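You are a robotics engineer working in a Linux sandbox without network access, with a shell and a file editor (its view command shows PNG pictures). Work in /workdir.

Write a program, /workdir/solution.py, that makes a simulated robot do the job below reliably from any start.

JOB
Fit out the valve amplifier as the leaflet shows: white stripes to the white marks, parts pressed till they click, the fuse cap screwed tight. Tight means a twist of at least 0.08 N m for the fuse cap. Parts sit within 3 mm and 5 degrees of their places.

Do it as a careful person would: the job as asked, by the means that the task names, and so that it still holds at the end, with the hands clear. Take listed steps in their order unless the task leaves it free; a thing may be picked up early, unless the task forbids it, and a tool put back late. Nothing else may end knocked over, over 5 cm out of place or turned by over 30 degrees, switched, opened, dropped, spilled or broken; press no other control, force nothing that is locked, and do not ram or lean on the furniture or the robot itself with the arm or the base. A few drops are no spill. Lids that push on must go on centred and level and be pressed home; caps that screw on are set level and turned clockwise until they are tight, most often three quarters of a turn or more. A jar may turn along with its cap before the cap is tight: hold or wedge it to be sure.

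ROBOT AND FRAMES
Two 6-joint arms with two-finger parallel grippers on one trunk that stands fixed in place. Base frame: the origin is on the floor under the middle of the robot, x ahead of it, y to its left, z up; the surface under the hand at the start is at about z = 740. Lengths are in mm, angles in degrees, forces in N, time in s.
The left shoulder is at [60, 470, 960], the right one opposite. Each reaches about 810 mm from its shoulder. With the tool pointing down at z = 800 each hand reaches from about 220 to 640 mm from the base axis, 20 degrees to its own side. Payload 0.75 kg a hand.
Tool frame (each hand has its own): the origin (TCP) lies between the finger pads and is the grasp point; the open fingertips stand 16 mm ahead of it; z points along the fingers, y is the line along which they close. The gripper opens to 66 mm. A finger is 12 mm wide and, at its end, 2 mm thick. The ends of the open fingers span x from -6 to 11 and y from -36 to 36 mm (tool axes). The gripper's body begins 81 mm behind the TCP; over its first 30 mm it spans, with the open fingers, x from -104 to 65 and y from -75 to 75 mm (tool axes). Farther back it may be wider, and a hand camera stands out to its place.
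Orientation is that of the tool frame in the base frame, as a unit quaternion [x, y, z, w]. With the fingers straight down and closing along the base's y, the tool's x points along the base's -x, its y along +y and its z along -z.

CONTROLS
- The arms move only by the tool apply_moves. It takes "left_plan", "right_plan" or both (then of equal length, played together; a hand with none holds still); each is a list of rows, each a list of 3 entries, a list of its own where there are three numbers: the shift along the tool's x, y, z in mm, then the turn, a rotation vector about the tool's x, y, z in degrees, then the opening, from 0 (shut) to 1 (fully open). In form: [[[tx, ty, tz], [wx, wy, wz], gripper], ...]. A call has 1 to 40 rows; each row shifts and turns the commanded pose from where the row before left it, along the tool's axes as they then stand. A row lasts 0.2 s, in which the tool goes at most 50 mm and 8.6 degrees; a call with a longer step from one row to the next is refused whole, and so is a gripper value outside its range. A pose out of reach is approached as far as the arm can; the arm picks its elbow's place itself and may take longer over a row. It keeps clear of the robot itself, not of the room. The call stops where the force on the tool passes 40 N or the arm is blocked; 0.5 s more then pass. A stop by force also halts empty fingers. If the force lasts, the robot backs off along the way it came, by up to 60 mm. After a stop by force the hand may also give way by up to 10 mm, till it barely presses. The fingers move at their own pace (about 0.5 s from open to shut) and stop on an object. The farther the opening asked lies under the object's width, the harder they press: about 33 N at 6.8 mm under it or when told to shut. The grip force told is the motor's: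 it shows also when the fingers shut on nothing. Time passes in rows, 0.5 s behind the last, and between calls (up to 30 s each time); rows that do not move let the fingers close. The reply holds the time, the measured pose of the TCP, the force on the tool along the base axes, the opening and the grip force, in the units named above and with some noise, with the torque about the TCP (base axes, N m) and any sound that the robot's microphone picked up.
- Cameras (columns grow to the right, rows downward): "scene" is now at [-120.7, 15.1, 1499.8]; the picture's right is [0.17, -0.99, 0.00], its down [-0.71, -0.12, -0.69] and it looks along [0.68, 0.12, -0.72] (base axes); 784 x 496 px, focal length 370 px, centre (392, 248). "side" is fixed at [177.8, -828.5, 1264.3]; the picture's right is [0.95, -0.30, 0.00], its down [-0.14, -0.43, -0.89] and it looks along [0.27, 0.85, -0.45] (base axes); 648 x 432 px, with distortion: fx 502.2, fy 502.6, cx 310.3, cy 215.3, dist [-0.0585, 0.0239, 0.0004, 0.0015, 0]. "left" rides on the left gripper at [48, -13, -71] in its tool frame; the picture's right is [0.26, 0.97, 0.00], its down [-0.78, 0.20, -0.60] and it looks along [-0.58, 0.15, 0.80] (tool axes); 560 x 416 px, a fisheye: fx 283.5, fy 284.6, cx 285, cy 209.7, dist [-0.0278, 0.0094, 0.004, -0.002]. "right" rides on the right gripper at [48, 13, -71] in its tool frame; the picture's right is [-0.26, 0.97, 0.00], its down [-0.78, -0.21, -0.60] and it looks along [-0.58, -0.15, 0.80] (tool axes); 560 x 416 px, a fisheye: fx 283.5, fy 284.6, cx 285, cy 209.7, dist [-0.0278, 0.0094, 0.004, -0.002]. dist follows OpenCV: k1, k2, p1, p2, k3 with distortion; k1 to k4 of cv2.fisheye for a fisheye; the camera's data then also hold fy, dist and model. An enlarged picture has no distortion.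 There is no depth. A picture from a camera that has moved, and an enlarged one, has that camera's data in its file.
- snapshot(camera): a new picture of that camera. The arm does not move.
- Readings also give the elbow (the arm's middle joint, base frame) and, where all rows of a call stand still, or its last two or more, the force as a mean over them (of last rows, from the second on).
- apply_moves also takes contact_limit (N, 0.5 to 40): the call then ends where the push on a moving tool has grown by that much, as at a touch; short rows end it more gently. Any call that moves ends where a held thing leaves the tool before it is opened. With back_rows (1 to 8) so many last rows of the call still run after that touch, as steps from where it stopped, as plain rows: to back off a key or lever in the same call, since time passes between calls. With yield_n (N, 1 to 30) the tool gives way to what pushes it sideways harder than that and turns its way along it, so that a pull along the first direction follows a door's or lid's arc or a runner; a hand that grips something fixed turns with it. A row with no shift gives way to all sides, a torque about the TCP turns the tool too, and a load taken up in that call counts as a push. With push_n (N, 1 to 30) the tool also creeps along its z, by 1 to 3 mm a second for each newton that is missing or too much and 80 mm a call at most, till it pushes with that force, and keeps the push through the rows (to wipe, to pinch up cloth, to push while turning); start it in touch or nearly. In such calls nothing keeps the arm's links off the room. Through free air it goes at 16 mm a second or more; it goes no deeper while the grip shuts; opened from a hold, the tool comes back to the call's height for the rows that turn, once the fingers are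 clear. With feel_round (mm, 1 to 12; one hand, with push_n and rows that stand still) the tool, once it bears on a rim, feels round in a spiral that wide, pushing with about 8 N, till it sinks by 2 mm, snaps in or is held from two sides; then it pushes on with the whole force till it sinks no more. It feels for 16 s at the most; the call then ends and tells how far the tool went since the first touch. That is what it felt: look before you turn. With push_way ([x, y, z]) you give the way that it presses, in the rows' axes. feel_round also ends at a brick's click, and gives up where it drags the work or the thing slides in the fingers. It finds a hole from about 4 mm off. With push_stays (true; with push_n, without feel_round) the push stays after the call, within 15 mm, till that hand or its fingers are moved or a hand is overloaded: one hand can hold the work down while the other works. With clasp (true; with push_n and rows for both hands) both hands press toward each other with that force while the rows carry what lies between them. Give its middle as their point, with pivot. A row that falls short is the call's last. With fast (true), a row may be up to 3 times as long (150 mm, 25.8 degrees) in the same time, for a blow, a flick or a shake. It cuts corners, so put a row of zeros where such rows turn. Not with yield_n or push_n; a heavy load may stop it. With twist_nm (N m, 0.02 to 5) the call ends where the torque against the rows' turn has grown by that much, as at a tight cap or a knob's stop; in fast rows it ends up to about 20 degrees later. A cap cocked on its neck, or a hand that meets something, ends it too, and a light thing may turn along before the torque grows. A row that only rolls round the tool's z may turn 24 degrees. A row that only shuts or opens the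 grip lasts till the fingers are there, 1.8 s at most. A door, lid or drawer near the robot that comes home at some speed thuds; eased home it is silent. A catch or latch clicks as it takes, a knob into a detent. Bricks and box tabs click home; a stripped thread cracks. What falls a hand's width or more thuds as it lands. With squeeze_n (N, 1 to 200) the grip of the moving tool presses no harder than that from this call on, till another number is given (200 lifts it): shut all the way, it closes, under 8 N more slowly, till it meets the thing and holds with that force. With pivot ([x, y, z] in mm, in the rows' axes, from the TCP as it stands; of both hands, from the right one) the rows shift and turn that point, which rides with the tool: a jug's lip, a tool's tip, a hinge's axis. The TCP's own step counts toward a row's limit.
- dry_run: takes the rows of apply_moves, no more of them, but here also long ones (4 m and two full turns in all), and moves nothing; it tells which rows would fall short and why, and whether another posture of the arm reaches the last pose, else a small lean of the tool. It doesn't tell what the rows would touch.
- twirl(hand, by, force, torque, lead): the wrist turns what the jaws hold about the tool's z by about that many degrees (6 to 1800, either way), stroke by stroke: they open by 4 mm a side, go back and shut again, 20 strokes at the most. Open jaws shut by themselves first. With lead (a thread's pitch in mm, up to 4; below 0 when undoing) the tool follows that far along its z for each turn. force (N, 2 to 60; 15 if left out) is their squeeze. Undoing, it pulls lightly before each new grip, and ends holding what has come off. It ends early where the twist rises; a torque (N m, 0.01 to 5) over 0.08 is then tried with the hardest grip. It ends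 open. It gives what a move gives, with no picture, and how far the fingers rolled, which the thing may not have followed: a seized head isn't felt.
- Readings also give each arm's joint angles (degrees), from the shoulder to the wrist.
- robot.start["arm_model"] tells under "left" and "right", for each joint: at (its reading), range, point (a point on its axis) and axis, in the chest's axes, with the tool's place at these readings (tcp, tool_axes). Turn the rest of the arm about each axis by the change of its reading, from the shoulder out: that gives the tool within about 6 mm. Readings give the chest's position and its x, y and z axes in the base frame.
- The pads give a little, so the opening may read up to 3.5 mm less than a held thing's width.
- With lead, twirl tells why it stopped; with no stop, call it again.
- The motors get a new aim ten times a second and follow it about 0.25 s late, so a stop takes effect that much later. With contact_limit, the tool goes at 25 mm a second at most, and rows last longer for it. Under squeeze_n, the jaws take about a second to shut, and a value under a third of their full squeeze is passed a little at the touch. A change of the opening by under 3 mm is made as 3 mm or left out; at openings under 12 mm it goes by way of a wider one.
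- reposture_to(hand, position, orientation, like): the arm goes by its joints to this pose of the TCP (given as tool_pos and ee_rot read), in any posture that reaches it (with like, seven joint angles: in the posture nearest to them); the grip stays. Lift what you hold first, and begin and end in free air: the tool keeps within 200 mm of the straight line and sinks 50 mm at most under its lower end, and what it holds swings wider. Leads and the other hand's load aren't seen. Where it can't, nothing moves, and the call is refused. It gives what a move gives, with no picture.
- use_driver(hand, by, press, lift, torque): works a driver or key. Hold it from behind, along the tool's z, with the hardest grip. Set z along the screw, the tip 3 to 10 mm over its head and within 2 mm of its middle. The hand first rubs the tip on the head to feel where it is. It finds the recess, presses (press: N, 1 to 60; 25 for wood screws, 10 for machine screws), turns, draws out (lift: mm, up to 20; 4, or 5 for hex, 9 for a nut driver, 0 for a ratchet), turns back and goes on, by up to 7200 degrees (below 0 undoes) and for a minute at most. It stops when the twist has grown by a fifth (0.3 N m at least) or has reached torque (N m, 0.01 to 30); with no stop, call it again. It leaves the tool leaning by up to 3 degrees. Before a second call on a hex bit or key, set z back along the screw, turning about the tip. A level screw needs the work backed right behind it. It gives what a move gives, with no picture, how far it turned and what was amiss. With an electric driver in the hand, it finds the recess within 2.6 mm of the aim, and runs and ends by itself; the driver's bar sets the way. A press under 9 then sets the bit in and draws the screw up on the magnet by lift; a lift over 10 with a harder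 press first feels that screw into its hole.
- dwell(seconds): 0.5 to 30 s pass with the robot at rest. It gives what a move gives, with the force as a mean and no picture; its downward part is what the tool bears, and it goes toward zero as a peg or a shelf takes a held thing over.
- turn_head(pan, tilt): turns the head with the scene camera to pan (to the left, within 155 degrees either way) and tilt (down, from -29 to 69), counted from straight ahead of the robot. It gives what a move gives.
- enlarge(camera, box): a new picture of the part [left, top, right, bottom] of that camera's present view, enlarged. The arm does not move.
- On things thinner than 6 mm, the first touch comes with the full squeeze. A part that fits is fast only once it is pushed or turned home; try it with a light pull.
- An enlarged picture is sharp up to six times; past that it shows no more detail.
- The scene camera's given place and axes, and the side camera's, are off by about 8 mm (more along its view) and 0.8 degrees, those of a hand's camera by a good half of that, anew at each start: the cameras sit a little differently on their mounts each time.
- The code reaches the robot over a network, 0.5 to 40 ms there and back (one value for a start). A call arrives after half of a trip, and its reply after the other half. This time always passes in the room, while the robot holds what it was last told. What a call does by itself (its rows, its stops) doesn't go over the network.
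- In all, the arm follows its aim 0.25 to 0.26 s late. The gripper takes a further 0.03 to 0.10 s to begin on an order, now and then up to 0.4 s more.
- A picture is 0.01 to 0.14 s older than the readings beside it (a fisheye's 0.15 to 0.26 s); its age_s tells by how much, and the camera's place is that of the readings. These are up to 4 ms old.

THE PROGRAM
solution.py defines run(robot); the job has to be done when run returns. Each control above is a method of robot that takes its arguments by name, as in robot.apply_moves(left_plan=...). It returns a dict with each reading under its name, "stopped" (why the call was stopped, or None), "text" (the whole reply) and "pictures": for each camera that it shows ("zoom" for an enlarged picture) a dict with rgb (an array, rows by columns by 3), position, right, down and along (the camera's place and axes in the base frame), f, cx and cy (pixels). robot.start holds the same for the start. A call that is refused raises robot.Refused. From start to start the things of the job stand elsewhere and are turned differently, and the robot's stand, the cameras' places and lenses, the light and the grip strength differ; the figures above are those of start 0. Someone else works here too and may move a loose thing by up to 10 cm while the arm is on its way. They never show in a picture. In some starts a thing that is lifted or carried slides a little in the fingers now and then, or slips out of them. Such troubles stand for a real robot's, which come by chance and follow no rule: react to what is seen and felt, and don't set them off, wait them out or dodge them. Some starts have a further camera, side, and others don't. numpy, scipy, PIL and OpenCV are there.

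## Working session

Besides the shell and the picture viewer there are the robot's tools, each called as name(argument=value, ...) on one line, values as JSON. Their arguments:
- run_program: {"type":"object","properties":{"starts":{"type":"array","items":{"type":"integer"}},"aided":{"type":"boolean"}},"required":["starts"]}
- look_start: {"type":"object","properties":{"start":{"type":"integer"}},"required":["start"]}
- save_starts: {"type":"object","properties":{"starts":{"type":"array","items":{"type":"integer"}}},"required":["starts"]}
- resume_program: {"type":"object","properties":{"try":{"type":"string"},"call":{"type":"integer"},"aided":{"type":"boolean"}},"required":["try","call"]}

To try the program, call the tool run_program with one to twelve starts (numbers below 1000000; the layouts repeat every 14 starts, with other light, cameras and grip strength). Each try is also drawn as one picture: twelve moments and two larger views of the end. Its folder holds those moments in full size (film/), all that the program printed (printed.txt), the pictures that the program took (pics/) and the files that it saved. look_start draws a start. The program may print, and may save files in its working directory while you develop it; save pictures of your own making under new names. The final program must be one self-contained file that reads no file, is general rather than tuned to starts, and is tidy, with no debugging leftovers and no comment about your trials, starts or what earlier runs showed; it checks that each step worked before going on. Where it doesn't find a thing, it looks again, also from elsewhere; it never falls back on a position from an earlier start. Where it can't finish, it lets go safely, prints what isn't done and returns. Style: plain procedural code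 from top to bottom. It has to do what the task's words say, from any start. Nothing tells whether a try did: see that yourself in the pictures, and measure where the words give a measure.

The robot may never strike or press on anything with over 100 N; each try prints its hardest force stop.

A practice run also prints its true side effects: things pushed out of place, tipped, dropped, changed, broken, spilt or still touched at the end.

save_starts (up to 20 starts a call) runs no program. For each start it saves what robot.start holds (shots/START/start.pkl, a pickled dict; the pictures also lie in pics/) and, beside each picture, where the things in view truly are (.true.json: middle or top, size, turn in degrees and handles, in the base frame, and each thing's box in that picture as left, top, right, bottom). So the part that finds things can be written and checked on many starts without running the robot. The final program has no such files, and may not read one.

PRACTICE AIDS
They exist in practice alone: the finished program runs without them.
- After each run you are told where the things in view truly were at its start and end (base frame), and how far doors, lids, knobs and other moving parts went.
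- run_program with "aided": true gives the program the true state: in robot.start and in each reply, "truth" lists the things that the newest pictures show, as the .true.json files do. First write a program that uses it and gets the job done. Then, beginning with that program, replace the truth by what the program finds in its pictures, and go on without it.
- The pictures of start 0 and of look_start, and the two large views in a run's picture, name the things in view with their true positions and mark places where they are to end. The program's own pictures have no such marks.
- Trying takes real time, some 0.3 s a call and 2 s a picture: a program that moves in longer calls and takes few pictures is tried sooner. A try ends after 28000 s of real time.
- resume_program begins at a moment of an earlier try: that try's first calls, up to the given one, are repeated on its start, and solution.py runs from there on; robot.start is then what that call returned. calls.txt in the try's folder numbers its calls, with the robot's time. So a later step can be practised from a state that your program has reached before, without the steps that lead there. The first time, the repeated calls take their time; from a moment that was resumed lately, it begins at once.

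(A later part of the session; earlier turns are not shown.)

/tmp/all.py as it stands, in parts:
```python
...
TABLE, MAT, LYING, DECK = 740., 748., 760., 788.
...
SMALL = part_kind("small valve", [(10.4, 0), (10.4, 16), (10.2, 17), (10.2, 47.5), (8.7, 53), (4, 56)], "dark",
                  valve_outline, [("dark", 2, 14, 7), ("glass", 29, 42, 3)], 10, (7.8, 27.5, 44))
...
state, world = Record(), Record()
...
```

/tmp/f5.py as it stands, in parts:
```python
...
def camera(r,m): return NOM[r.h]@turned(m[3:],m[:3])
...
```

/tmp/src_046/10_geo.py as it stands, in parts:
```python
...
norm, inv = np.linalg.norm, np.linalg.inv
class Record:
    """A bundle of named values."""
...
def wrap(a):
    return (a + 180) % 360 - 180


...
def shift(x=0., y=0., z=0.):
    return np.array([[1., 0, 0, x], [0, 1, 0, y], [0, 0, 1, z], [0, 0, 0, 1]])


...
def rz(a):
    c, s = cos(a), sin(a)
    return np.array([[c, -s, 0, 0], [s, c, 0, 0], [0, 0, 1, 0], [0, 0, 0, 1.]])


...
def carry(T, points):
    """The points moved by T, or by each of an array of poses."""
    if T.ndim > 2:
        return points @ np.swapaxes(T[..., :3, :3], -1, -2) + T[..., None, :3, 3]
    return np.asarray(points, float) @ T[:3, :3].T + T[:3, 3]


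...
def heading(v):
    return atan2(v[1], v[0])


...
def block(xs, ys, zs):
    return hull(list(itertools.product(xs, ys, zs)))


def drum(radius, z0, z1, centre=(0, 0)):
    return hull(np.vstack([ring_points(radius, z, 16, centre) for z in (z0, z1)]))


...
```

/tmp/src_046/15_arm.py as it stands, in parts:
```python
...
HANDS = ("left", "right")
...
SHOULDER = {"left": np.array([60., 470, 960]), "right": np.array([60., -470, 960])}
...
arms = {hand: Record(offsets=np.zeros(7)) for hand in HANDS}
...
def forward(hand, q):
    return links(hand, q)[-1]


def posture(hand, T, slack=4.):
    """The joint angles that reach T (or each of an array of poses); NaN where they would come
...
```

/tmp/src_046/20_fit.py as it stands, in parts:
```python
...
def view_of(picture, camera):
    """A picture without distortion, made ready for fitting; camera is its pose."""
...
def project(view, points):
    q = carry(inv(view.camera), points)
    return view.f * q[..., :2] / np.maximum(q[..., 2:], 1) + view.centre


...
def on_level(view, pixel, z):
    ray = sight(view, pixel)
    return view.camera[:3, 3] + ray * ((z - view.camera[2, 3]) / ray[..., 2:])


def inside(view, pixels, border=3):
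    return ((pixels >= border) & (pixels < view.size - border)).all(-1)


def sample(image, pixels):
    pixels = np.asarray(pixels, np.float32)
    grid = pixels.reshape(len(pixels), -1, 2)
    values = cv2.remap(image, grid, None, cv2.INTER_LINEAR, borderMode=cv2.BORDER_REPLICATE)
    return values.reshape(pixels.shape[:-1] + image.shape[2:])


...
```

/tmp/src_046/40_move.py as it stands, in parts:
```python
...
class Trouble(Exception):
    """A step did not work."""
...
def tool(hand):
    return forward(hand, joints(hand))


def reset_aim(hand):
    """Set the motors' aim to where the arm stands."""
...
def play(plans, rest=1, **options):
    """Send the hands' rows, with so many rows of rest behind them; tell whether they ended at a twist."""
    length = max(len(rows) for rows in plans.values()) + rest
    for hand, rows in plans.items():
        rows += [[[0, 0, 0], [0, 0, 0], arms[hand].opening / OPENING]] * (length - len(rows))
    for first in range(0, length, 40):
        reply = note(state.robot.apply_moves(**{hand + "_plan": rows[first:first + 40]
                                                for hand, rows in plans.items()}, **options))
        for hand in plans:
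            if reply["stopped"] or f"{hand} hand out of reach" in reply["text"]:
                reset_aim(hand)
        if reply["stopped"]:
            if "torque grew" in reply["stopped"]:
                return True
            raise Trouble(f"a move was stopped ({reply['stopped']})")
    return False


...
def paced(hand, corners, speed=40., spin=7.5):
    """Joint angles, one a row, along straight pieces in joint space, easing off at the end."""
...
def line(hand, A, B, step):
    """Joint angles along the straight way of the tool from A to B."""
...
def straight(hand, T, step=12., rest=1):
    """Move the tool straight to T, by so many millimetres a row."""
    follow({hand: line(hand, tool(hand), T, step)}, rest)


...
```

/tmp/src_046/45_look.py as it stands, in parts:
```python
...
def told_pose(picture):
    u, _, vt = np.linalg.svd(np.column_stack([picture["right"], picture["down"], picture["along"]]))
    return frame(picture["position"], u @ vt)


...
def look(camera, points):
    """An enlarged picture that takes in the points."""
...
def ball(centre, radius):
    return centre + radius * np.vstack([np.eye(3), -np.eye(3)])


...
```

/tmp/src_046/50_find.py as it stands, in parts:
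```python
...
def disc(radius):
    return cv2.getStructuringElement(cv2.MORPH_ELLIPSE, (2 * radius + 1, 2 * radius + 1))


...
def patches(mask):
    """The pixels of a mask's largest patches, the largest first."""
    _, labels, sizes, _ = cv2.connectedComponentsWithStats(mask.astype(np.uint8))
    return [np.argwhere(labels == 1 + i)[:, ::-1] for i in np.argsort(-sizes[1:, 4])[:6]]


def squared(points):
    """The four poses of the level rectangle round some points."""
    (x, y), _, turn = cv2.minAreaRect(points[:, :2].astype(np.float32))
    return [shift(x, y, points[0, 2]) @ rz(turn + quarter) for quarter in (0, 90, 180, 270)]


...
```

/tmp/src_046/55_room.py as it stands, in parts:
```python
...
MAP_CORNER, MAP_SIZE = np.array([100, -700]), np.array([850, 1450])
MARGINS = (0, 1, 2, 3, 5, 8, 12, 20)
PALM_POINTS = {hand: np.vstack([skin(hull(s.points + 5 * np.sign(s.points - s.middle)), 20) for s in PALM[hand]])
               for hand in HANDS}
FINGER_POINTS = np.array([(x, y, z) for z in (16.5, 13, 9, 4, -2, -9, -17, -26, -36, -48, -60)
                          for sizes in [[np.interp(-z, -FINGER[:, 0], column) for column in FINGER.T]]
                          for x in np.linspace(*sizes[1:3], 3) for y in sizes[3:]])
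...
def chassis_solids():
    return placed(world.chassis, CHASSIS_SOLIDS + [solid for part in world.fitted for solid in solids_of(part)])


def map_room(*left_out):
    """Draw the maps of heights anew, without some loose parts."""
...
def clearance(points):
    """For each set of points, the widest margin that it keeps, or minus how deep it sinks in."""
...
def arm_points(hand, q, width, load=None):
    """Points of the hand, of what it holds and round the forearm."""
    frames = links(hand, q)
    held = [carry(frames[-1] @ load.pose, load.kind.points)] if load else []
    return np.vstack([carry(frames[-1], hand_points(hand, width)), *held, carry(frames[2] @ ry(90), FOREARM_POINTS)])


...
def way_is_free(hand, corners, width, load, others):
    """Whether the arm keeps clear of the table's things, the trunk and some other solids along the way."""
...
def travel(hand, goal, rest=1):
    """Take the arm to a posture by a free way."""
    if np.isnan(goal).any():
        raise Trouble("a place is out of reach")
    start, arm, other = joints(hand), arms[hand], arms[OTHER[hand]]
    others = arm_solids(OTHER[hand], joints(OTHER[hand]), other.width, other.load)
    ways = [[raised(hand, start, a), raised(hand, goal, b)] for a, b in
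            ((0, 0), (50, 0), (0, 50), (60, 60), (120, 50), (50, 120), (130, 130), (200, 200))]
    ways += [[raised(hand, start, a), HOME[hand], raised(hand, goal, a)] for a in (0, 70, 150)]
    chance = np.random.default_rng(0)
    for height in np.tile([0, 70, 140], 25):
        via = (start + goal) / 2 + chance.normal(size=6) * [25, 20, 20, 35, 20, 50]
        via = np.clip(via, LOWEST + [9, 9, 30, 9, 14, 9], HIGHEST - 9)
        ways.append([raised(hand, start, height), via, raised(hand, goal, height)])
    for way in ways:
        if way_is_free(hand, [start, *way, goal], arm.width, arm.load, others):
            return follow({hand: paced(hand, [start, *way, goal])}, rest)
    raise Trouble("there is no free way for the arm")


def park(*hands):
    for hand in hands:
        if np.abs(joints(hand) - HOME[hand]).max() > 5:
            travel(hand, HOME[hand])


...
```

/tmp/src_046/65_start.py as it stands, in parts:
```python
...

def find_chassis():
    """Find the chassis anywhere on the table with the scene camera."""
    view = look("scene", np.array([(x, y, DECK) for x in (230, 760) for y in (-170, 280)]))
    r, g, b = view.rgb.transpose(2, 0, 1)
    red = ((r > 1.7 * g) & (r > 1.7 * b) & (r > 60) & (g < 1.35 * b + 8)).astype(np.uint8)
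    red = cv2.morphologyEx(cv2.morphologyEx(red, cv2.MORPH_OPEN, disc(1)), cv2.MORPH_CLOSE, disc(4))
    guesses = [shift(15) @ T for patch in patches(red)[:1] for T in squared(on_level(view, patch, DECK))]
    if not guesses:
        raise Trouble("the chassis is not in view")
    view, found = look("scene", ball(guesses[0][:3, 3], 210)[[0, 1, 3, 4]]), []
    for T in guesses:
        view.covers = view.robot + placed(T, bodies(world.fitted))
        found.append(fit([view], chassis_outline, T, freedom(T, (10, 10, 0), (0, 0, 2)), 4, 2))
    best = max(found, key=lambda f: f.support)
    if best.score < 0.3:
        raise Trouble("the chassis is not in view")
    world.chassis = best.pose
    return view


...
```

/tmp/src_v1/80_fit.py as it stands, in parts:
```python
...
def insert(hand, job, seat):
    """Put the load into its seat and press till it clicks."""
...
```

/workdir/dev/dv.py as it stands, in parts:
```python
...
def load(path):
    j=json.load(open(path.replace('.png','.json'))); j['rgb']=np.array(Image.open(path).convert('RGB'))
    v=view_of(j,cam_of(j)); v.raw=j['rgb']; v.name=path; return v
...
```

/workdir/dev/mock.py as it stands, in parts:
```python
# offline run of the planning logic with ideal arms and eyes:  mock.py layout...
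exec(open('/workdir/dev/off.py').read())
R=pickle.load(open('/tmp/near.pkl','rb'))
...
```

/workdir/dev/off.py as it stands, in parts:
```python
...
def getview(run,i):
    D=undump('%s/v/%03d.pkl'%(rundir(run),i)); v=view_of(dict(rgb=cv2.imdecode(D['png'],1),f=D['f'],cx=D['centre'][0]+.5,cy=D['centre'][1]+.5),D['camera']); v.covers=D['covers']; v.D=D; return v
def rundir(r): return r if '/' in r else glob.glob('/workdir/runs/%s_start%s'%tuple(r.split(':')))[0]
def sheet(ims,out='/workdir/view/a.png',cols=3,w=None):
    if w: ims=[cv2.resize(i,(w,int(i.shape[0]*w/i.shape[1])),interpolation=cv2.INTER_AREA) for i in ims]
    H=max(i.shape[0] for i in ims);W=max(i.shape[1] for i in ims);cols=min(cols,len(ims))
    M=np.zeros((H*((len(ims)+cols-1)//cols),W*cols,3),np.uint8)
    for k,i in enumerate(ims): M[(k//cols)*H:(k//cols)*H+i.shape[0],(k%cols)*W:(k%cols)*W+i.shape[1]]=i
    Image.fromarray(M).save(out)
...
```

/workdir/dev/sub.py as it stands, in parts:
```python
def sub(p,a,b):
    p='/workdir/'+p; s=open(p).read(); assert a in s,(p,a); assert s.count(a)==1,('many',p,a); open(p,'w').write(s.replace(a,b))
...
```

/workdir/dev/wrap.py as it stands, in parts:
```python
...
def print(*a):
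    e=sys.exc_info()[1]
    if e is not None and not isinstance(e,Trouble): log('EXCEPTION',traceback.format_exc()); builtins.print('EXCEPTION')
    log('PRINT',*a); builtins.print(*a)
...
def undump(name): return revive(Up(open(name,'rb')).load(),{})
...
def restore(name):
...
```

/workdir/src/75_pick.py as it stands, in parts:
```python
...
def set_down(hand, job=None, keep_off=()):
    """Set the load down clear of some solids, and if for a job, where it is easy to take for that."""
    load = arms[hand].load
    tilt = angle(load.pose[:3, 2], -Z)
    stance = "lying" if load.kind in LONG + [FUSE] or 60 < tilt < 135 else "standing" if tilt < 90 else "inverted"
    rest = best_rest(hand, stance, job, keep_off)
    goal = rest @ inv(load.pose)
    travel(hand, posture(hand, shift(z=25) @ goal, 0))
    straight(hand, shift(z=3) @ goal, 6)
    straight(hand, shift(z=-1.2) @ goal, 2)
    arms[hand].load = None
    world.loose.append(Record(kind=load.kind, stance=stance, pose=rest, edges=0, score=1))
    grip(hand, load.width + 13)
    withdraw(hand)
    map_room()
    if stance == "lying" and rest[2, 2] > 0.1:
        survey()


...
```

View /workdir/view/a.png

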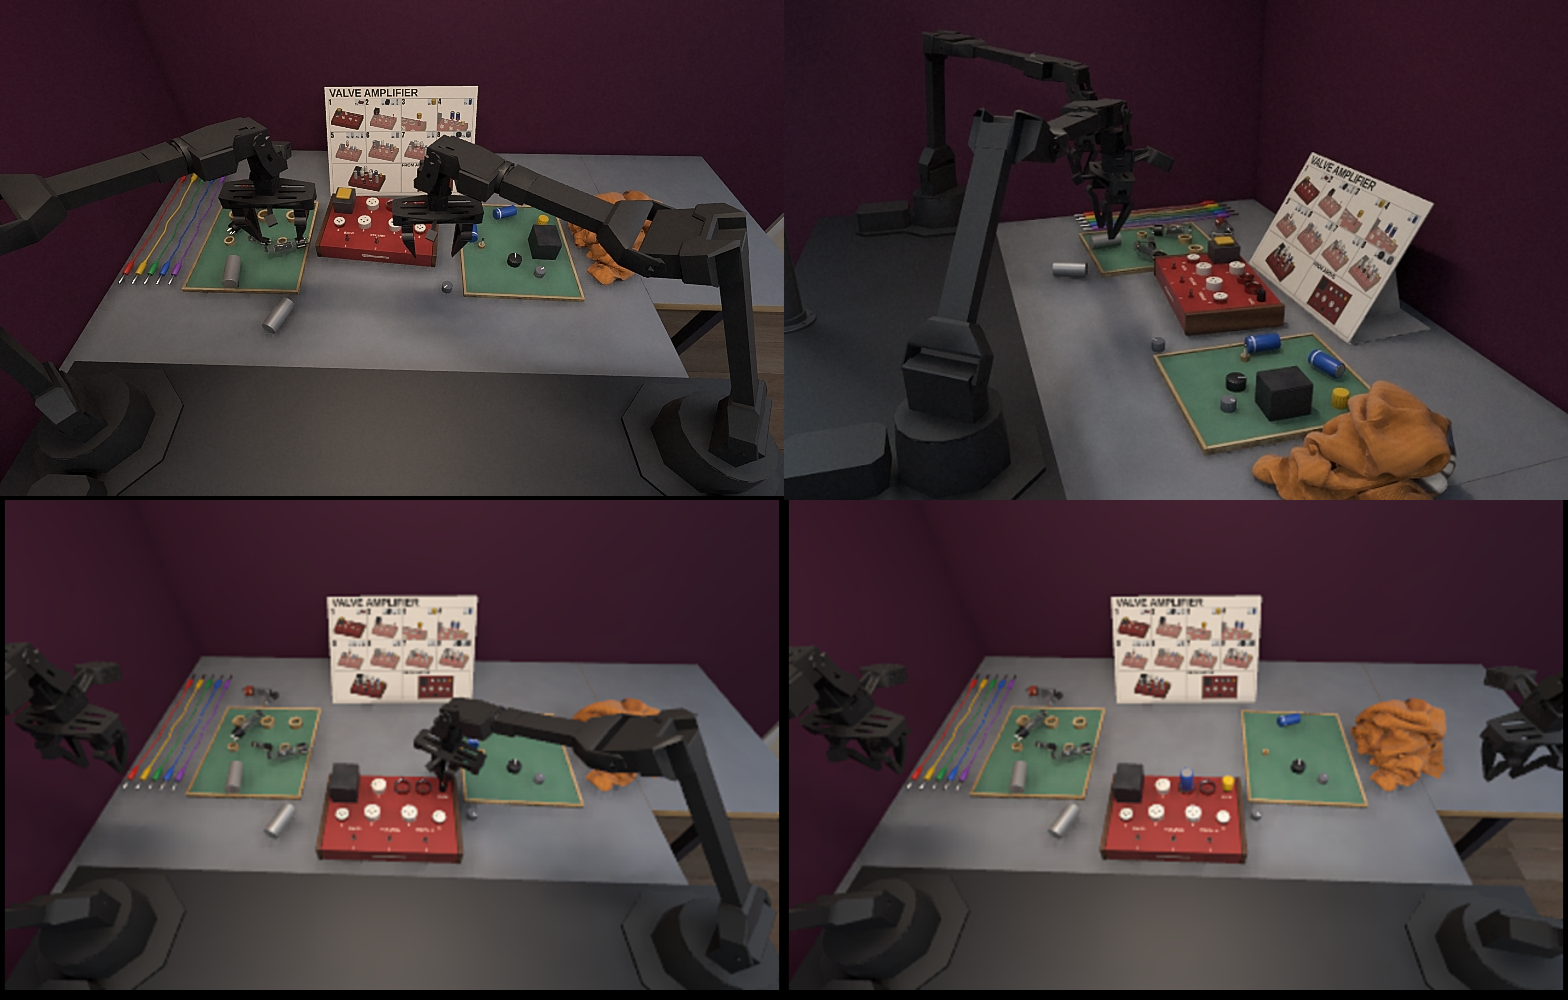

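```bash
cd /workdir; export OMP_NUM_THREADS=1 OPENBLAS_NUM_THREADS=1; cat > /tmp/t2.py <<'E'
exec(open('/workdir/dev/off.py').read())
R=rundir('047:323'); cks=sorted(glob.glob(R+'/ck*.pkl'))
restore([c for c in cks if int(c[-8:-4])<400][-1])
D=undump(R+'/v/109.pkl'); F=undump(R+'/v/109_hand_over.pkl')
world.loose=D['loose']; map_room()
T=D['tools']['left']@shift(z=-60)
arms['left'].motors=posture('left',T,0)-arms['left'].offsets[:6]; arms['left'].load=None; arms['left'].width=33
P=F['pose']; hold=inv(F['T']@shift(z=55))@D['tools']['right']
arms['right'].motors=posture('right',P@hold,0)-arms['right'].offsets[:6]; arms['right'].width=19
arms['right'].load=Record(kind=SMALL,pose=inv(hold))
def follow(paths,rest=1):
    for h,p in paths.items():
        for i,q in enumerate(p):
            P=arm_points(h,q,33)
            if 20<i<34: print(i,q,forward(h,q)[:3,3],'min',P.min(0),'max',P.max(0),clearance(P[None]))
park('left')
E
python /tmp/t2.py; cat > /tmp/t3.py <<'E'
exec(open('/workdir/dev/off.py').read())
ims=[]
for s in list(range(320,330))+list(range(310,314))+[300,301]:
    R=glob.glob('/workdir/runs/04[567]_start%d'%s)[0]
    f=sorted(glob.glob(R+'/pics/00[1-9]_scene.png'))[0]; J=json.load(open(f[:-3]+'json')); im=np.array(Image.open(f).convert('RGB'))
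    v=view_of(dict(rgb=im,f=J['f'],cx=J['cx'],cy=J['cy']),told_pose(J))
    im=np.clip(im*1.5,0,255).astype(np.uint8)
    for y,c in ((650,(0,255,0)),(700,(255,255,0)),(750,(255,0,0))):
        p=project(v,np.array([(300,y,740),(950,y,740)],float)).astype(int); cv2.line(im,tuple(p[0]),tuple(p[1]),c,1)
    cv2.putText(im,str(s),(4,120),0,.6,(255,255,0),1)
    ims.append(im[100:400,:390])
sheet(ims,cols=4)
E
python /tmp/t3.py
```

```text
21 [ 26.5  -8.6  82.6 -18.3  92.7 -82.8] [ 397.3  371.6 1163.7] min [  52.   231.2 1143.3] max [ 454.7  501.3 1396.9] [20.]
22 [ 23.9  -9.8  83.5 -16.9  94.  -77.9] [ 390.5  386.8 1163.1] min [  47.4  246.2 1142.6] max [ 449.4  505.2 1398.7] [20.]
23 [ 21.3 -11.   84.4 -15.5  95.3 -73.1] [ 383.   401.1 1162.7] min [  42.6  262.9 1142.1] max [ 442.   508.6 1400.3] [20.]
24 [ 18.7 -12.2  85.3 -14.2  96.6 -68.2] [ 374.9  414.6 1162.2] min [  37.6  276.4 1141.7] max [ 439.5  511.4 1401.9] [20.]
25 [ 16.1 -13.4  86.2 -12.8  97.9 -63.3] [ 366.1  427.3 1161.8] min [  32.4  288.6 1141.5] max [ 435.   513.5 1403.2] [20.]
26 [ 13.4 -14.6  87.1 -11.4  99.2 -58.4] [ 356.8  439.1 1161.5] min [  27.   302.2 1141.3] max [ 428.5  515.  1404.5] [20.]
27 [ 10.8 -15.8  88.  -10.  100.5 -53.4] [ 347.1  449.9 1161.2] min [  21.7  317.3 1141.3] max [ 420.   515.8 1405.6] [20.]
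28 [  8.1 -17.   88.9  -8.6 101.8 -48.5] [ 336.9  459.9 1160.9] min [  16.2  333.7 1141.4] max [ 413.9  520.3 1406.5] [20.]
29 [  5.5 -18.2  89.9  -7.2 103.1 -43.5] [ 326.3  468.9 1160.6] min [   9.8  351.3 1141.6] max [ 414.6  536.3 1407.4] [20.]
30 [  2.8 -19.5  90.8  -5.8 104.5 -38.5] [ 315.5  476.9 1160.4] min [   2.9  370.  1141.9] max [ 413.2  550.3 1408.1] [20.]
31 [  0.1 -20.7  91.7  -4.4 105.8 -33.5] [ 304.4  484.1 1160.3] min [  -3.9  389.6 1142.1] max [ 409.8  562.  1408.6] [20.]
32 [ -2.6 -21.9  92.7  -2.9 107.1 -28.5] [ 293.2  490.3 1160.1] min [ -10.5  400.5 1142.5] max [ 404.2  571.5 1409. ] [20.]
33 [ -5.3 -23.2  93.6  -1.5 108.5 -23.4] [ 281.9  495.5 1160.1] min [ -16.9  407.8 1142.9] max [ 396.5  578.7 1409.3] [20.]
```

View /workdir/view/a.png

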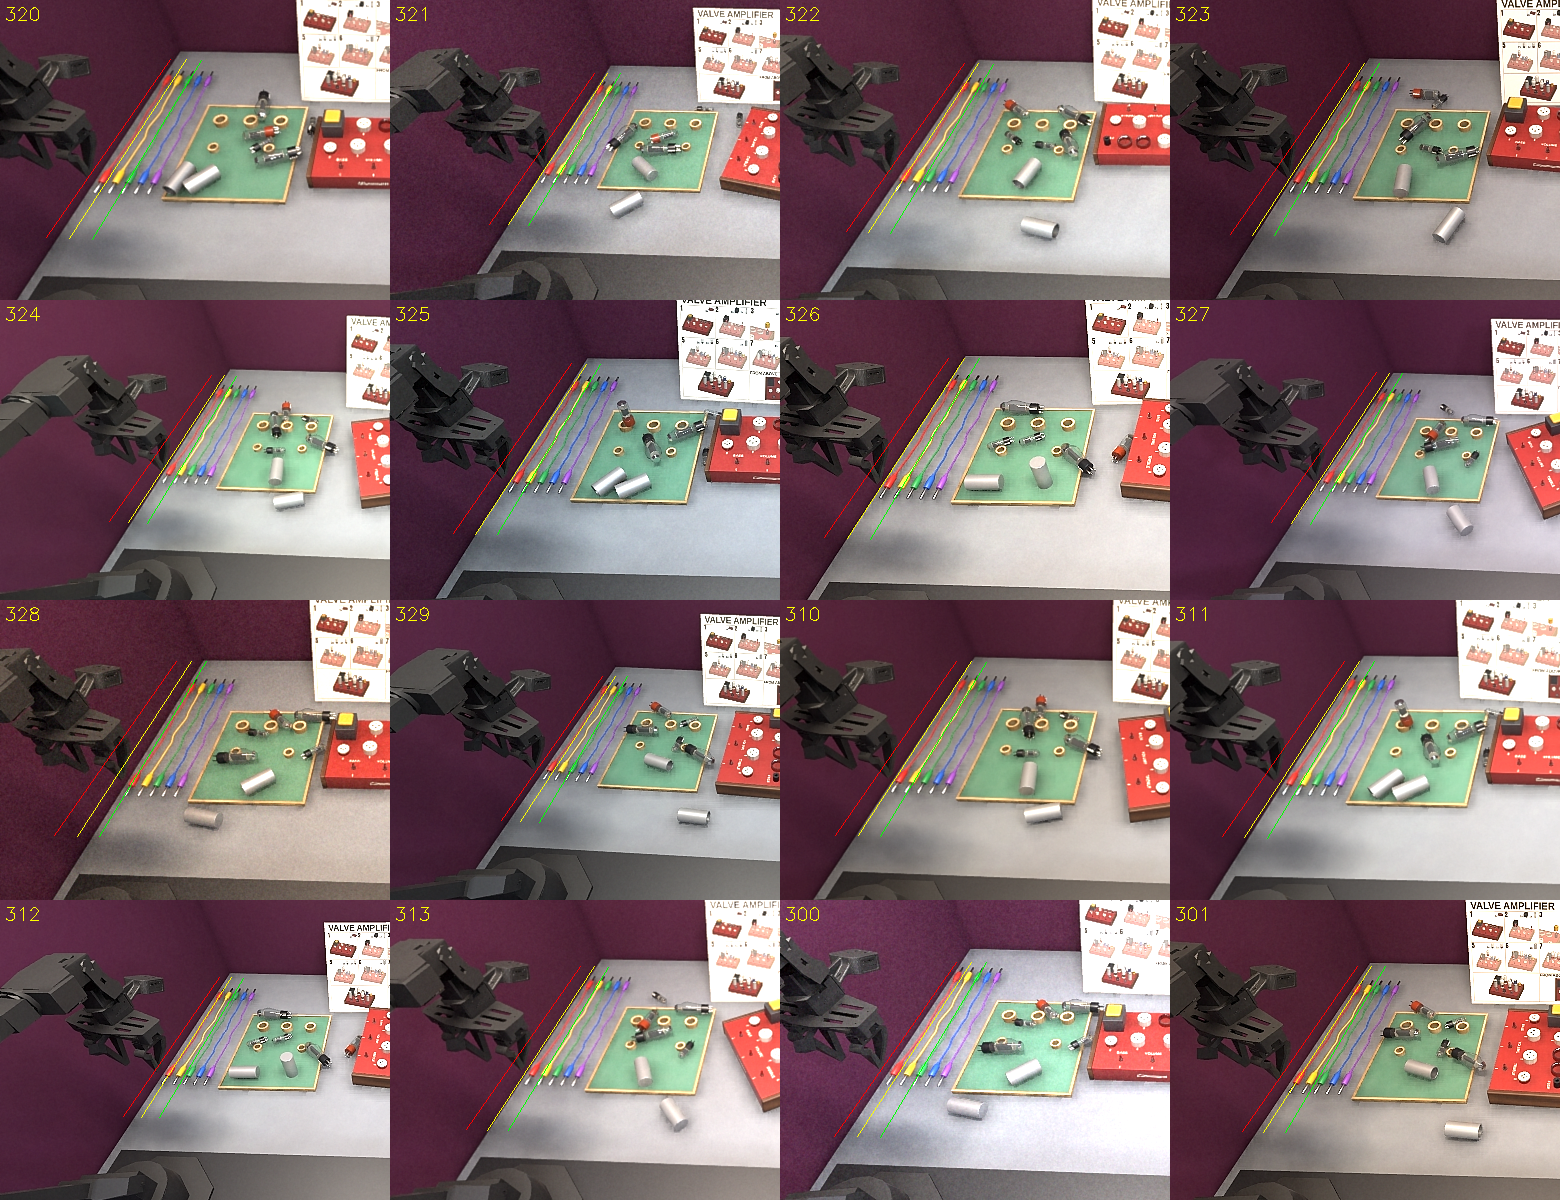

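```bash
cd /workdir; cat > solution.py <<'E'
def run(robot):
    print(robot.start["text"])
    print(robot.snapshot(camera="scene")["text"][:100])
    robot.snapshot(camera="side")
    robot.snapshot(camera="left")
E
```

```text
(no output)
```

resume_program(try="047_start323", call=411)

```text
start 323: the program ran to its end; ended at 761 s after 3 calls; force stops 1, the hardest at 40 N; side effects: amp input is still touched; picture: runs/049_start323/film.png
truly, at the start (base frame, mm): amplifier chassis middle [602.0, 58.0, 789.0], turned -95.0 degrees; fuse middle [558.0, -207.0, 764.0], turned -91.0 degrees; transformer cover middle [554.0, -362.0, 776.0], turned -91.0 degrees; large valve middle [628.0, 436.0, 767.0], turned -137.0 degrees; large valve middle [532.0, 294.0, 767.0], turned -9.0 degrees; brown-based valve middle [787.0, 455.0, 755.0], turned 177.0 degrees; small valve middle [759.0, 403.0, 750.0], turned -116.0 degrees; small valve middle [557.0, 374.0, 758.0], turned -11.0 degrees; valve screen middle [446.0, 413.0, 766.0], turned 100.0 degrees; valve screen middle [331.0, 275.0, 758.0], turned 68.0 degrees; capacitor middle [602.0, -184.0, 763.0], turned -39.0 degrees; capacitor middle [676.0, -284.0, 763.0], turned -106.0 degrees; grey knob middle [426.0, -109.0, 749.0], turned -131.0 degrees; black knob middle [508.0, -283.0, 757.0], turned 77.0 degrees; grey knob middle [471.0, -338.0, 757.0], turned 39.0 degrees; fuse cap middle [645.0, -382.0, 760.0], turned -104.0 degrees
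truly, at the end (base frame, mm): amplifier chassis middle [346.0, 25.0, 789.0], turned -90.0 degrees; transformer cover middle [398.0, 129.0, 816.0], turned 90.0 degrees; large valve middle [628.0, 436.0, 767.0], turned -137.0 degrees; large valve middle [532.0, 294.0, 767.0], turned -9.0 degrees; brown-based valve middle [787.0, 455.0, 755.0], turned 177.0 degrees; small valve middle [759.0, 403.0, 750.0], turned -116.0 degrees; small valve middle [420.0, -53.0, 1009.0], turned 172.0 degrees; valve screen middle [446.0, 413.0, 766.0], turned 100.0 degrees; valve screen middle [331.0, 275.0, 758.0], turned 68.0 degrees; capacitor middle [408.0, 0.0, 818.0], turned -139.0 degrees; capacitor middle [408.0, -47.0, 819.0], turned -171.0 degrees; grey knob middle [368.0, -163.0, 749.0], turned -59.0 degrees; black knob middle [508.0, -283.0, 757.0], turned 77.0 degrees; grey knob middle [471.0, -338.0, 757.0], turned 39.0 degrees; fuse cap middle [408.0, -93.0, 813.0], turned -145.0 degrees; amplifier parts board middle [561.0, -292.0, 749.0], turned -91.0 degrees
time: 760.6
left_tool_pos: [475.7, 691.9, 1299.3]
left_ee_rot: [0.625, 0.542, 0.544, -0.139]
left_wrist_force: [-4.4, -2.4, -2.1]
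left_wrist_torque: [-0.08, 0.03, 0.04]
left_gripper_width: 33.7
left_grasp_force: 0.4
left_joint angles: [-12.5, -3.9, 0.0, 72.5, -46.9, 60.1, -106.5]
left_elbow: [98.0, 479.0, 1263.0]
right_tool_pos: [424.4, -70.6, 1021.5]
right_ee_rot: [0.772, -0.573, -0.192, -0.196]
right_wrist_force: [3.1, 1.1, 1.6]
right_wrist_torque: [-0.05, 0.07, 0.1]
right_gripper_width: 18.5
right_grasp_force: 29.3
right_joint angles: [37.9, 25.0, 0.0, 68.0, 28.6, 72.2, -74.3]
right_elbow: [203.0, -359.1, 1207.1]
left joints allow a turn about the tool's z of: [60.0, -280.0]
chest position: [-0.1, 0.0, 960.1]
chest axes: [[1.0, 0.0003, 0.0], [-0.0003, 1.0, 0.0001], [0.0, -0.0001, 1.0]]
head pan, tilt: [2.0, 47.0]
stops so far: 2, the hardest at 40 N
stopped in row 28 (left hand): the arm was blocked (hand on something outside); the commanded pose is now the measured one
taken
```

```bash
cd /workdir; grep -E -B1 -A2 "can't take that pose" runs/04[2-7]_start*/out.txt | cut -c1-270; grep -n "backdrop\|DECK =\|TABLE\b.*=\|^TABLE\|^MAT" src/*.py | head -20
```

```text
runs/045_start301/out.txt- 655.5 #368 press_home ['right'] heard: snap cpu 0.0
runs/045_start301/out.txt: 655.5 #369   TEXT apply_moves None right hand out of reach, approached as far as the arm can: row 1 (row 1: the arm can't take that pose from this posture; short by 0.0 mm and 3.0 degrees)
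runs/045_start301/out.txt- 659.6 #371 ======== JOB 6 small valve
runs/045_start301/out.txt- 659.6 #371 CHECKPOINT job 6
--
runs/045_start301/out.txt- 911.8 #525 press_home ['right'] heard: snap cpu 0.0
runs/045_start301/out.txt: 911.8 #526   TEXT apply_moves None right hand out of reach, approached as far as the arm can: row 1 (row 1: the arm can't take that pose from this posture; short by 0.0 mm and 3.0 degrees)
runs/045_start301/out.txt- 915.9 #528 ======== JOB 9 screen
runs/045_start301/out.txt- 915.9 #528 CHECKPOINT job 9
--
runs/045_start307/out.txt- 129.8 #66 drag [] (array([ 394.7,   27.2,  788. ,   -0. ,   -0. , -179.8]), [30.0, 17.9]) cpu 0.1
runs/045_start307/out.txt: 129.8 #67   TEXT apply_moves None left hand out of reach, approached as far as the arm can: row 1 (row 1: the arm can't take that pose from this posture; short by 0.0 mm and 4.0 degrees)
runs/045_start307/out.txt- 144.1 #74   fit v24 scene check_chassis score 0.85 sup 555 moved [ 0.7 -0.  -0.   0.   0.   0.6]
runs/045_start307/out.txt- 144.1 #74 check_chassis [] (np.float64(2.5), array([ 394. ,   27.3,  788. ,   -0. ,   -0. , -179.1])) cpu 0.4
--
runs/046_start312/out.txt- 676.5 #358 press_home ['right'] heard: snap cpu 0.0
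runs/046_start312/out.txt: 676.5 #359   TEXT apply_moves None right hand out of reach, approached as far as the arm can: row 1 (row 1: the arm can't take that pose from this posture; short by 0.0 mm and 3.0 degrees)
runs/046_start312/out.txt- 680.2 #361 ======== JOB 6 small valve
runs/046_start312/out.txt- 680.2 #361 CHECKPOINT job 6
--
runs/046_start318/out.txt- 827.2 #447 press_home ['right'] heard: snap cpu 0.0
runs/046_start318/out.txt: 827.2 #448   TEXT apply_moves None right hand out of reach, approached as far as the arm can: row 1 (row 1: the arm can't take that pose from this posture; short by 0.0 mm and 3.0 degrees)
runs/046_start318/out.txt- 831.2 #450 ======== JOB 8 screen
runs/046_start318/out.txt- 831.2 #450 CHECKPOINT job 8
src/30_models.py:6:TABLE, MAT, LYING, DECK = 740., 748., 760., 788.
src/30_models.py:7:TABLE_GREY = 100.       # the table's brightness in a balanced picture
src/50_find.py:283:    pages, world.backdrop = [page for page in pages if page[:, 0].min() > 680], []
src/50_find.py:286:        world.backdrop = [hull(np.vstack([paper + [x, 0, z] for x, z in ((-6, 0), (150, 0), (150, 300), (54, 300))]))]
src/55_room.py:25:    for solid in chassis_solids() + world.tray_solids + world.backdrop + loose:
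```

```bash
cd /workdir; export OMP_NUM_THREADS=1 OPENBLAS_NUM_THREADS=1; python - <<'E'
import sys; sys.path.insert(0,'/workdir/dev')
from sub import *
sub('src/55_room.py','''MARGINS = (0, 1, 2, 3, 5, 8, 12, 20)
''','''MARGINS = (0, 1, 2, 3, 5, 8, 12, 20)
# The robot's own base and the arms' pedestals; the arms stay within its breadth, as there may be a wall beside it.
BOUNDS = [block((0, 175), (-640, 640), (TABLE, 835)), *(drum(95, TABLE, 915, SHOULDER[hand][:2]) for hand in HANDS),
          *(block((0, 950), (side * 640, side * 750), (TABLE, 2000)) for side in (-1, 1))]
''')
sub('src/55_room.py','for solid in chassis_solids() + world.tray_solids + world.backdrop + loose:','for solid in BOUNDS + chassis_solids() + world.tray_solids + world.backdrop + loose:')
sub('src/55_room.py','''    for way in ways:
        if way_is_free(hand, [start, *way, goal], arm.width, arm.load, others):
            return follow({hand: paced(hand, [start, *way, goal])}, rest)
    raise Trouble("there is no free way for the arm")
''','''    way = next((way for way in ways if way_is_free(hand, [start, *way, goal], arm.width, arm.load, others)), None)
    if not way:
        raise Trouble("there is no free way for the arm")
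    follow({hand: paced(hand, [start, *way, goal])}, rest)
    if norm(tool(hand)[:3, 3] - forward(hand, goal)[:3, 3]) > 30:
        raise Trouble("the arm fell short of where it was to go")
''')
sub('src/40_move.py','''        for hand in plans:
            if reply["stopped"] or f"{hand} hand out of reach" in reply["text"]:
                reset_aim(hand)
        if reply["stopped"]:
            if "torque grew" in reply["stopped"]:
                return True
            raise Trouble(f"a move was stopped ({reply['stopped']})")
    return False
''','''        halted = [hand for hand in plans if reply["stopped"] or f"{hand} hand out of reach" in reply["text"]]
        for hand in halted:
            reset_aim(hand)
        if halted:
            break
    if reply["stopped"] and "torque grew" not in reply["stopped"]:
        raise Trouble(f"a move was stopped ({reply['stopped']})")
    return bool(reply["stopped"])
''')
sub('src/75_pick.py','''    straight(hand, shift(z=-1.2) @ goal, 2)
    arms[hand].load = None
''','''    straight(hand, shift(z=-1.2) @ goal, 2)
    if norm(tool(hand)[:3, 3] - goal[:3, 3]) > 20:
        raise Trouble(f"the {load.kind.name} did not get to its resting place")
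    arms[hand].load = None
''')
E
cat > /tmp/t4.py <<'E'
exec(open('/workdir/dev/off.py').read())
ims=[]
for run in ('047:326','046:312','047:324','046:313'):
    view=getview(run,1)
    r, g, b = view.rgb.transpose(2, 0, 1)
    red = ((r > 1.7 * g) & (r > 1.7 * b) & (r > 60) & (g < 1.35 * b + 8)).astype(np.uint8)
    red = cv2.morphologyEx(cv2.morphologyEx(red, cv2.MORPH_OPEN, disc(1)), cv2.MORPH_CLOSE, disc(4))
    im=np.uint8(view.raw).copy(); ims.append(im); m=np.dstack([red*255]*3); ims.append(m)
sheet(ims,cols=4,w=392)
E
python /tmp/t4.py
```

```text
(no output)
```

View /workdir/view/a.png

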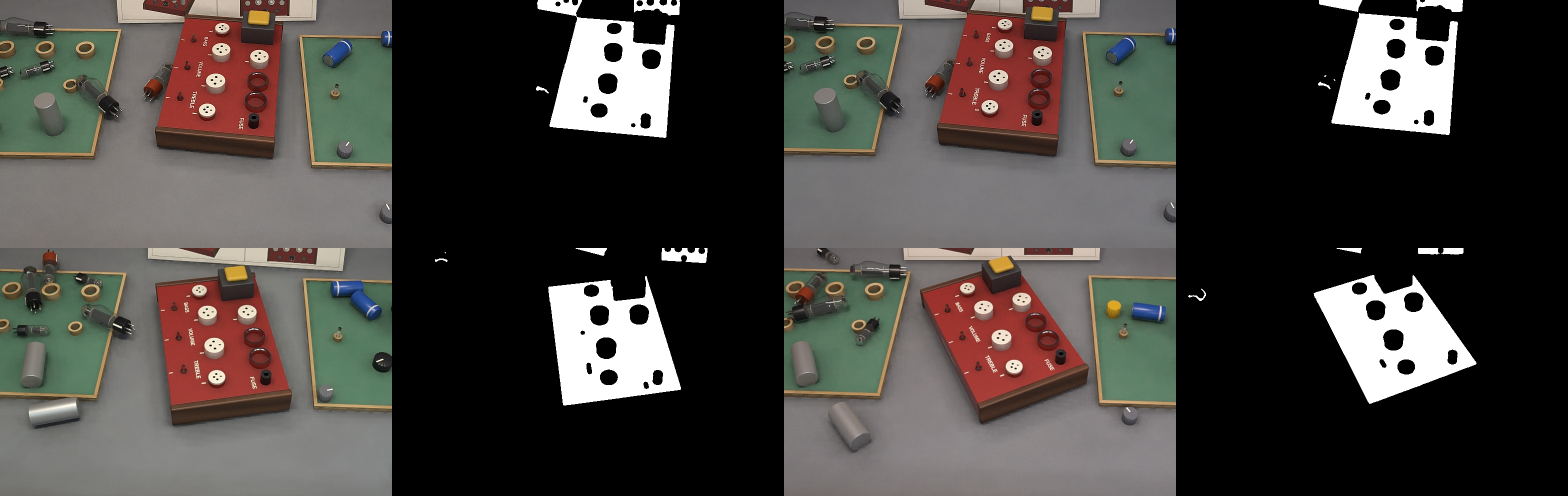

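```bash
cd /workdir; export OMP_NUM_THREADS=1 OPENBLAS_NUM_THREADS=1; sed -n 1,60p src/20_fit.py; sed -n 1,45p src/30_models.py
```

```text
# ---------------------------------------------------------------------------------------------
# Fitting outline models to pictures
# An outline is an array of rows: point (3), tangent (3), a vector towards the brighter side (3;
# zero where either side may be brighter) and a weight.
# ---------------------------------------------------------------------------------------------
LUMINANCE = np.float32([0.35, 0.77, 0.28])


def view_of(picture, camera):
    """A picture without distortion, made ready for fitting; camera is its pose."""
    rgb = cv2.GaussianBlur(np.asarray(picture["rgb"], np.float32), (0, 0), 0.9)
    light = np.log(rgb + 20)
    slopes = [cv2.Sobel(light, cv2.CV_32F, dx, 1 - dx, scale=1 / 8) for dx in (1, 0)]
    grain = np.percentile(np.abs(slopes[0][::2, ::2]), 40)
    return Record(raw=picture["rgb"], rgb=rgb, slopes=slopes, camera=camera, f=picture["f"],
                  size=np.array(rgb.shape[1::-1]), centre=np.array([picture["cx"], picture["cy"]]) - 0.5,
                  faint=0.012 + 4 * grain, maps={}, covers=[], free=np.ones(rgb.shape[:2], np.float32))


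def project(view, points):
    q = carry(inv(view.camera), points)
    return view.f * q[..., :2] / np.maximum(q[..., 2:], 1) + view.centre


def sight(view, pixel):
    pixel = np.asarray(pixel, float)
    flat = (pixel - view.centre) / view.f
    return unit(np.concatenate([flat, np.ones(flat.shape[:-1] + (1,))], -1)) @ view.camera[:3, :3].T


def on_level(view, pixel, z):
    ray = sight(view, pixel)
    return view.camera[:3, 3] + ray * ((z - view.camera[2, 3]) / ray[..., 2:])


def inside(view, pixels, border=3):
    return ((pixels >= border) & (pixels < view.size - border)).all(-1)


def sample(image, pixels):
    pixels = np.asarray(pixels, np.float32)
    grid = pixels.reshape(len(pixels), -1, 2)
    values = cv2.remap(image, grid, None, cv2.INTER_LINEAR, borderMode=cv2.BORDER_REPLICATE)
    return values.reshape(pixels.shape[:-1] + image.shape[2:])


def line_edge(a, b, bright=(0, 0, 0), weight=1., step=3.):
    a, b = np.asarray(a, float), np.asarray(b, float)
    count = max(1, round(norm(b - a) / step))
    rows = np.tile(np.r_[a, unit(b - a), bright, weight], (count, 1))
    rows[:, :3] += np.outer((np.arange(count) + 0.5) / count, b - a)
    return rows


def round_edge(centre, radius, outside=0, upward=0, weight=1., step=3.):
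    """A level circle; outside and upward (1, 0 or -1) tell which side of it is brighter."""
    count = max(8, round(2 * np.pi * radius / step))
    out = ring_points(1, 0, count)
    return np.column_stack([centre + radius * out, np.cross(Z, out), outside * out + upward * Z,

# ---------------------------------------------------------------------------------------------
# The chassis. Its frame: the middle of the red deck, x to the right and y to the back as the
# leaflet shows it, z up.
# ---------------------------------------------------------------------------------------------
TABLE, MAT, LYING, DECK = 740., 748., 760., 788.
TABLE_GREY = 100.       # the table's brightness in a balanced picture
LARGE_PINS = np.array([(0, -6.5), (8, 0), (-8, 0), (0, 9.5)])
SMALL_PINS = 0.7 * LARGE_PINS
SOCKETS = [(-105, -18, 14, 12.7, SMALL_PINS), (105, -18, 14, 12.7, SMALL_PINS), (-40, -12, 17, 17, LARGE_PINS),
           (40, -12, 17, 17, LARGE_PINS), (-30, 60, 17, 17, LARGE_PINS)]     # x, y, radius, height, holes
CLAMPS = [(25, 62), (73, 62)]
SHAFTS = [(-75, -70), (0, -70), (75, -70)]
FUSE_HOLDER = (118, 62)
TRANSFORMER = (-105, 52)
LETTERS = [(-46.9, [-87.35, -5.6, 0.15, 4.5, 7.05, 12.45, 15.1, 58.2, 62.55, 69.75, 76.25, 83.5, 89.5],
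            [(-87, -84), (-72, -70), (-66, -64), (-12, -9), (15, 19), (56, 66), (70, 79), (89, 94)],
            [(-87, -84), (-72, -70), (-66, -64), (-12, -9), (-6, -2), (15, 19), (70, 79), (83, 94)]),
           (41.7, [106.75, 112.5, 116.85, 125.8], [(106, 111), (125, 130)], [(113, 116), (125, 130)])]
CHASSIS_SOLIDS = ([block((-140, 140), (-98, 98), (-48, 0)), block((-130, -80), (22, 82), (0, 40)),
                   block((-123, -87), (30, 74), (40, 51)), drum(9, 0, 20, FUSE_HOLDER)]
                  + [block((s * 140, s * 152), (-100, 100), (-48, 4)) for s in (-1, 1)]
                  + [drum(r, 0, h, (x, y)) for x, y, r, h, _ in SOCKETS]
                  + [drum(3.2, 0, 16, c) for c in SHAFTS] + [drum(19, 0, 12, c) for c in CLAMPS])


def deck_edges():
    rows = []
    for x, y, radius, height, holes in SOCKETS:
        rows.append(round_edge((x, y, height), radius, -1))
        rows += [round_edge((x + a, y + b, height), 1.6 + radius / 20, 1, weight=0.6) for a, b in holes[:3]]
    marks = [(x, y - 22, 1.3) for x, y, *_ in SOCKETS] + [(x, y - 22, 0.85) for x, y in SHAFTS]
    for x, y, half in marks:
        for s in (-1, 1):
            rows.append(line_edge((x + s * half, y - 3, 0), (x + s * half, y + 3, 0), -s * X, 1.5, 1.5))
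            rows.append(line_edge((x - 0.4, y + s * 3.6, 0), (x + 0.4, y + s * 3.6, 0), -s * Y, 1.5, 0.4))
    for y, stems, tops, bottoms in LETTERS:
        rows += [line_edge((x + s * 0.72, y - 1.5, 0), (x + s * 0.72, y + 2.5, 0), -s * X, 0.5, 2)
                 for x in stems for s in (-1, 1)]
        rows += [line_edge((a, y + s * 3.35, 0), (b, y + s * 3.35, 0), -s * Y, 1, 2)
                 for s, spans in ((1, tops), (-1, bottoms)) for a, b in spans]
    rows += [round_edge((x, y, 12), radius, weight=0.6) for x, y in CLAMPS for radius in (16.1, 18.9)]
    rows += [round_edge((x, y, 16), 2.2, weight=0.5) for x, y in SHAFTS]
    for s in (-1, 1):
        rows.append(line_edge((-138, s * 97.8, -0.2), (138, s * 97.8, -0.2), weight=0.5, step=5))
```

```bash
cd /workdir; export OMP_NUM_THREADS=1 OPENBLAS_NUM_THREADS=1; python - <<'E'
import sys; sys.path.insert(0,'/workdir/dev')
from sub import *
sub('src/65_start.py','''def find_chassis():
    """Find the chassis anywhere on the table with the scene camera."""
    view = look("scene", np.array([(x, y, DECK) for x in (230, 760) for y in (-170, 280)]))
    r, g, b = view.rgb.transpose(2, 0, 1)
    red = ((r > 1.7 * g) & (r > 1.7 * b) & (r > 60) & (g < 1.35 * b + 8)).astype(np.uint8)
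    red = cv2.morphologyEx(cv2.morphologyEx(red, cv2.MORPH_OPEN, disc(1)), cv2.MORPH_CLOSE, disc(4))
    guesses = [shift(15) @ T for patch in patches(red)[:1] for T in squared(on_level(view, patch, DECK))]
    if not guesses:
        raise Trouble("the chassis is not in view")
    view, found = look("scene", ball(guesses[0][:3, 3], 210)[[0, 1, 3, 4]]), []
    for T in guesses:
''','''def red_deck(view):
    """The pose in which the deck covers most of what is red in a view, with its far edge at that of the red."""
    r, g, b = view.rgb.transpose(2, 0, 1)
    red = np.float32((r > 1.7 * g) & (r > 1.7 * b) & (r > 60) & (g < 1.35 * b + 8))
    cells, found = np.stack(np.meshgrid(*[np.arange(-480, 480, 4)] * 2, [0]), -1)[:, :, 0], []
    for yaw in np.arange(0, 180, 1.5):
        T = shift(500, 50, DECK) @ rz(yaw)
        points = carry(T, cells.reshape(-1, 3)).reshape(cells.shape)
        pixels = project(view, points)
        cover = cv2.blur(sample(red, pixels) * inside(view, pixels), (69, 49)) + points[..., 0] / 1000
        found.append((cover.max(), T @ shift(*cells.reshape(-1, 3)[cover.argmax()])))
    return max(found, key=lambda pair: pair[0])[1]


def find_chassis():
    """Find the chassis anywhere on the table with the scene camera."""
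    deck = red_deck(look("scene", np.array([(x, y, DECK) for x in (230, 760) for y in (-170, 280)])))
    view, found = look("scene", ball(deck[:3, 3], 210)[[0, 1, 3, 4]]), []
    for T in (deck, deck @ rz(180)):
''')
E
cat > /tmp/t5.py <<'E'
exec(open('/workdir/dev/off.py').read())
import time
for R in sorted(glob.glob('/workdir/runs/04[2-7]_start*')):
    if not os.path.exists(R+'/v/002_camera_sighting.pkl') and '326' not in R: continue
    view=getview(R,1); t=time.time(); T=red_deck(view); t=time.time()-t
    if os.path.exists(R+'/v/002_camera_sighting.pkl'):
        C=undump(R+'/v/002_camera_sighting.pkl')['pose']
    else: C=shift(576,23,DECK)@rz(175)
    print(R[-12:],(T-C)[:2,3],round(wrap(2*(heading(T[:3,0])-heading(C[:3,0])))/2,1),round(heading(C[:3,0])),'%.1fs'%t)
E
python /tmp/t5.py
```

```text
043_start214 [-4.1 -0. ] -0.8 175 0.5s
043_start215 [-6.   0.3] 0.6 -154 0.5s
043_start217 [-9.4 -1.6] -0.5 178 0.5s
043_start225 [-48.1   1.6] 1.1 -94 0.6s
043_start229 [-9.5 -0.6] -0.5 -153 0.5s
043_start237 [-15.4   0.2] 0.6 169 0.5s
043_start243 [-8.6  0.9] -1.0 -153 0.5s
043_start245 [-9.  -1.1] -0.5 178 0.5s
043_start251 [-7.3 -1.1] 0.6 169 0.5s
043_start265 [ 1.6 -0.9] 0.6 169 0.4s
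044_start223 [6.9 2.7] -0.9 169 0.5s
044_start228 [-12.4   2. ] -0.0 174 0.5s
044_start237 [-16.2  -3.8] 0.6 169 0.4s
044_start239 [-47.4   1. ] 0.8 -95 0.5s
044_start251 [-7.4 -1.2] 0.6 169 0.5s
044_start257 [-4.2  0.5] -0.2 -153 0.5s
044_start259 [-6.9 -1.5] 1.1 177 0.5s
044_start265 [-1.   2.8] -0.9 169 0.5s
044_start279 [-1.5 -0.4] -0.4 168 0.5s
044_start293 [-1.2  0.2] 0.4 169 0.5s
045_start300 [-27.3  -4.9] -1.5 -90 0.5s
045_start301 [-1.8  0.9] -1.1 178 0.5s
045_start302 [-27.7  -1.1] -0.0 -91 0.5s
045_start303 [-2.1 -0.5] 0.8 170 0.5s
045_start304 [-1.2 -1.8] 0.5 -2 0.4s
045_start305 [-26.4   0.3] 1.2 -88 0.5s
045_start306 [-34.6  -1.7] -0.7 -89 0.5s
045_start307 [-0.4  2.1] -0.6 169 0.5s
045_start308 [-0.2  1.1] 0.5 91 0.5s
045_start309 [-35.    1.1] -0.8 -95 0.4s
046_start310 [-10.9  -0.7] 0.3 -168 0.4s
046_start311 [-28.3  -1.9] 3.5 -90 0.5s
046_start312 [ 0.4 -0.8] 0.3 175 0.5s
046_start313 [-3.1 -1.2] 0.5 -154 0.5s
046_start314 [-43.3  -1.1] -1.7 -90 0.4s
046_start315 [-0.5 -0. ] 1.0 178 0.4s
046_start316 [-32.8   0.9] 0.9 -92 0.4s
046_start317 [-14.   -0.4] -0.2 171 0.4s
046_start318 [-15.2  -2.9] 1.3 -3 0.5s
046_start319 [-22.1  -6.8] -0.4 -88 0.4s
047_start320 [-28.   -3.9] 0.3 -89 0.4s
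047_start321 [-8.2 -0.6] 0.6 169 0.5s
047_start322 [-10.9  -1.5] 0.0 91 0.5s
047_start323 [-36.4   2.7] -1.0 -95 0.5s
047_start324 [-9.1 -0.5] 0.4 -168 0.5s
047_start325 [-32.   -0.9] -1.2 -90 0.4s
047_start326 [-10.5   0. ] -1.0 175 0.5s
047_start327 [-11.7  -0. ] 0.4 -153 0.5s
047_start328 [-40.1  -3.5] 0.3 -90 0.5s
047_start329 [-1.2 -1.5] 0.1 177 0.5s
```

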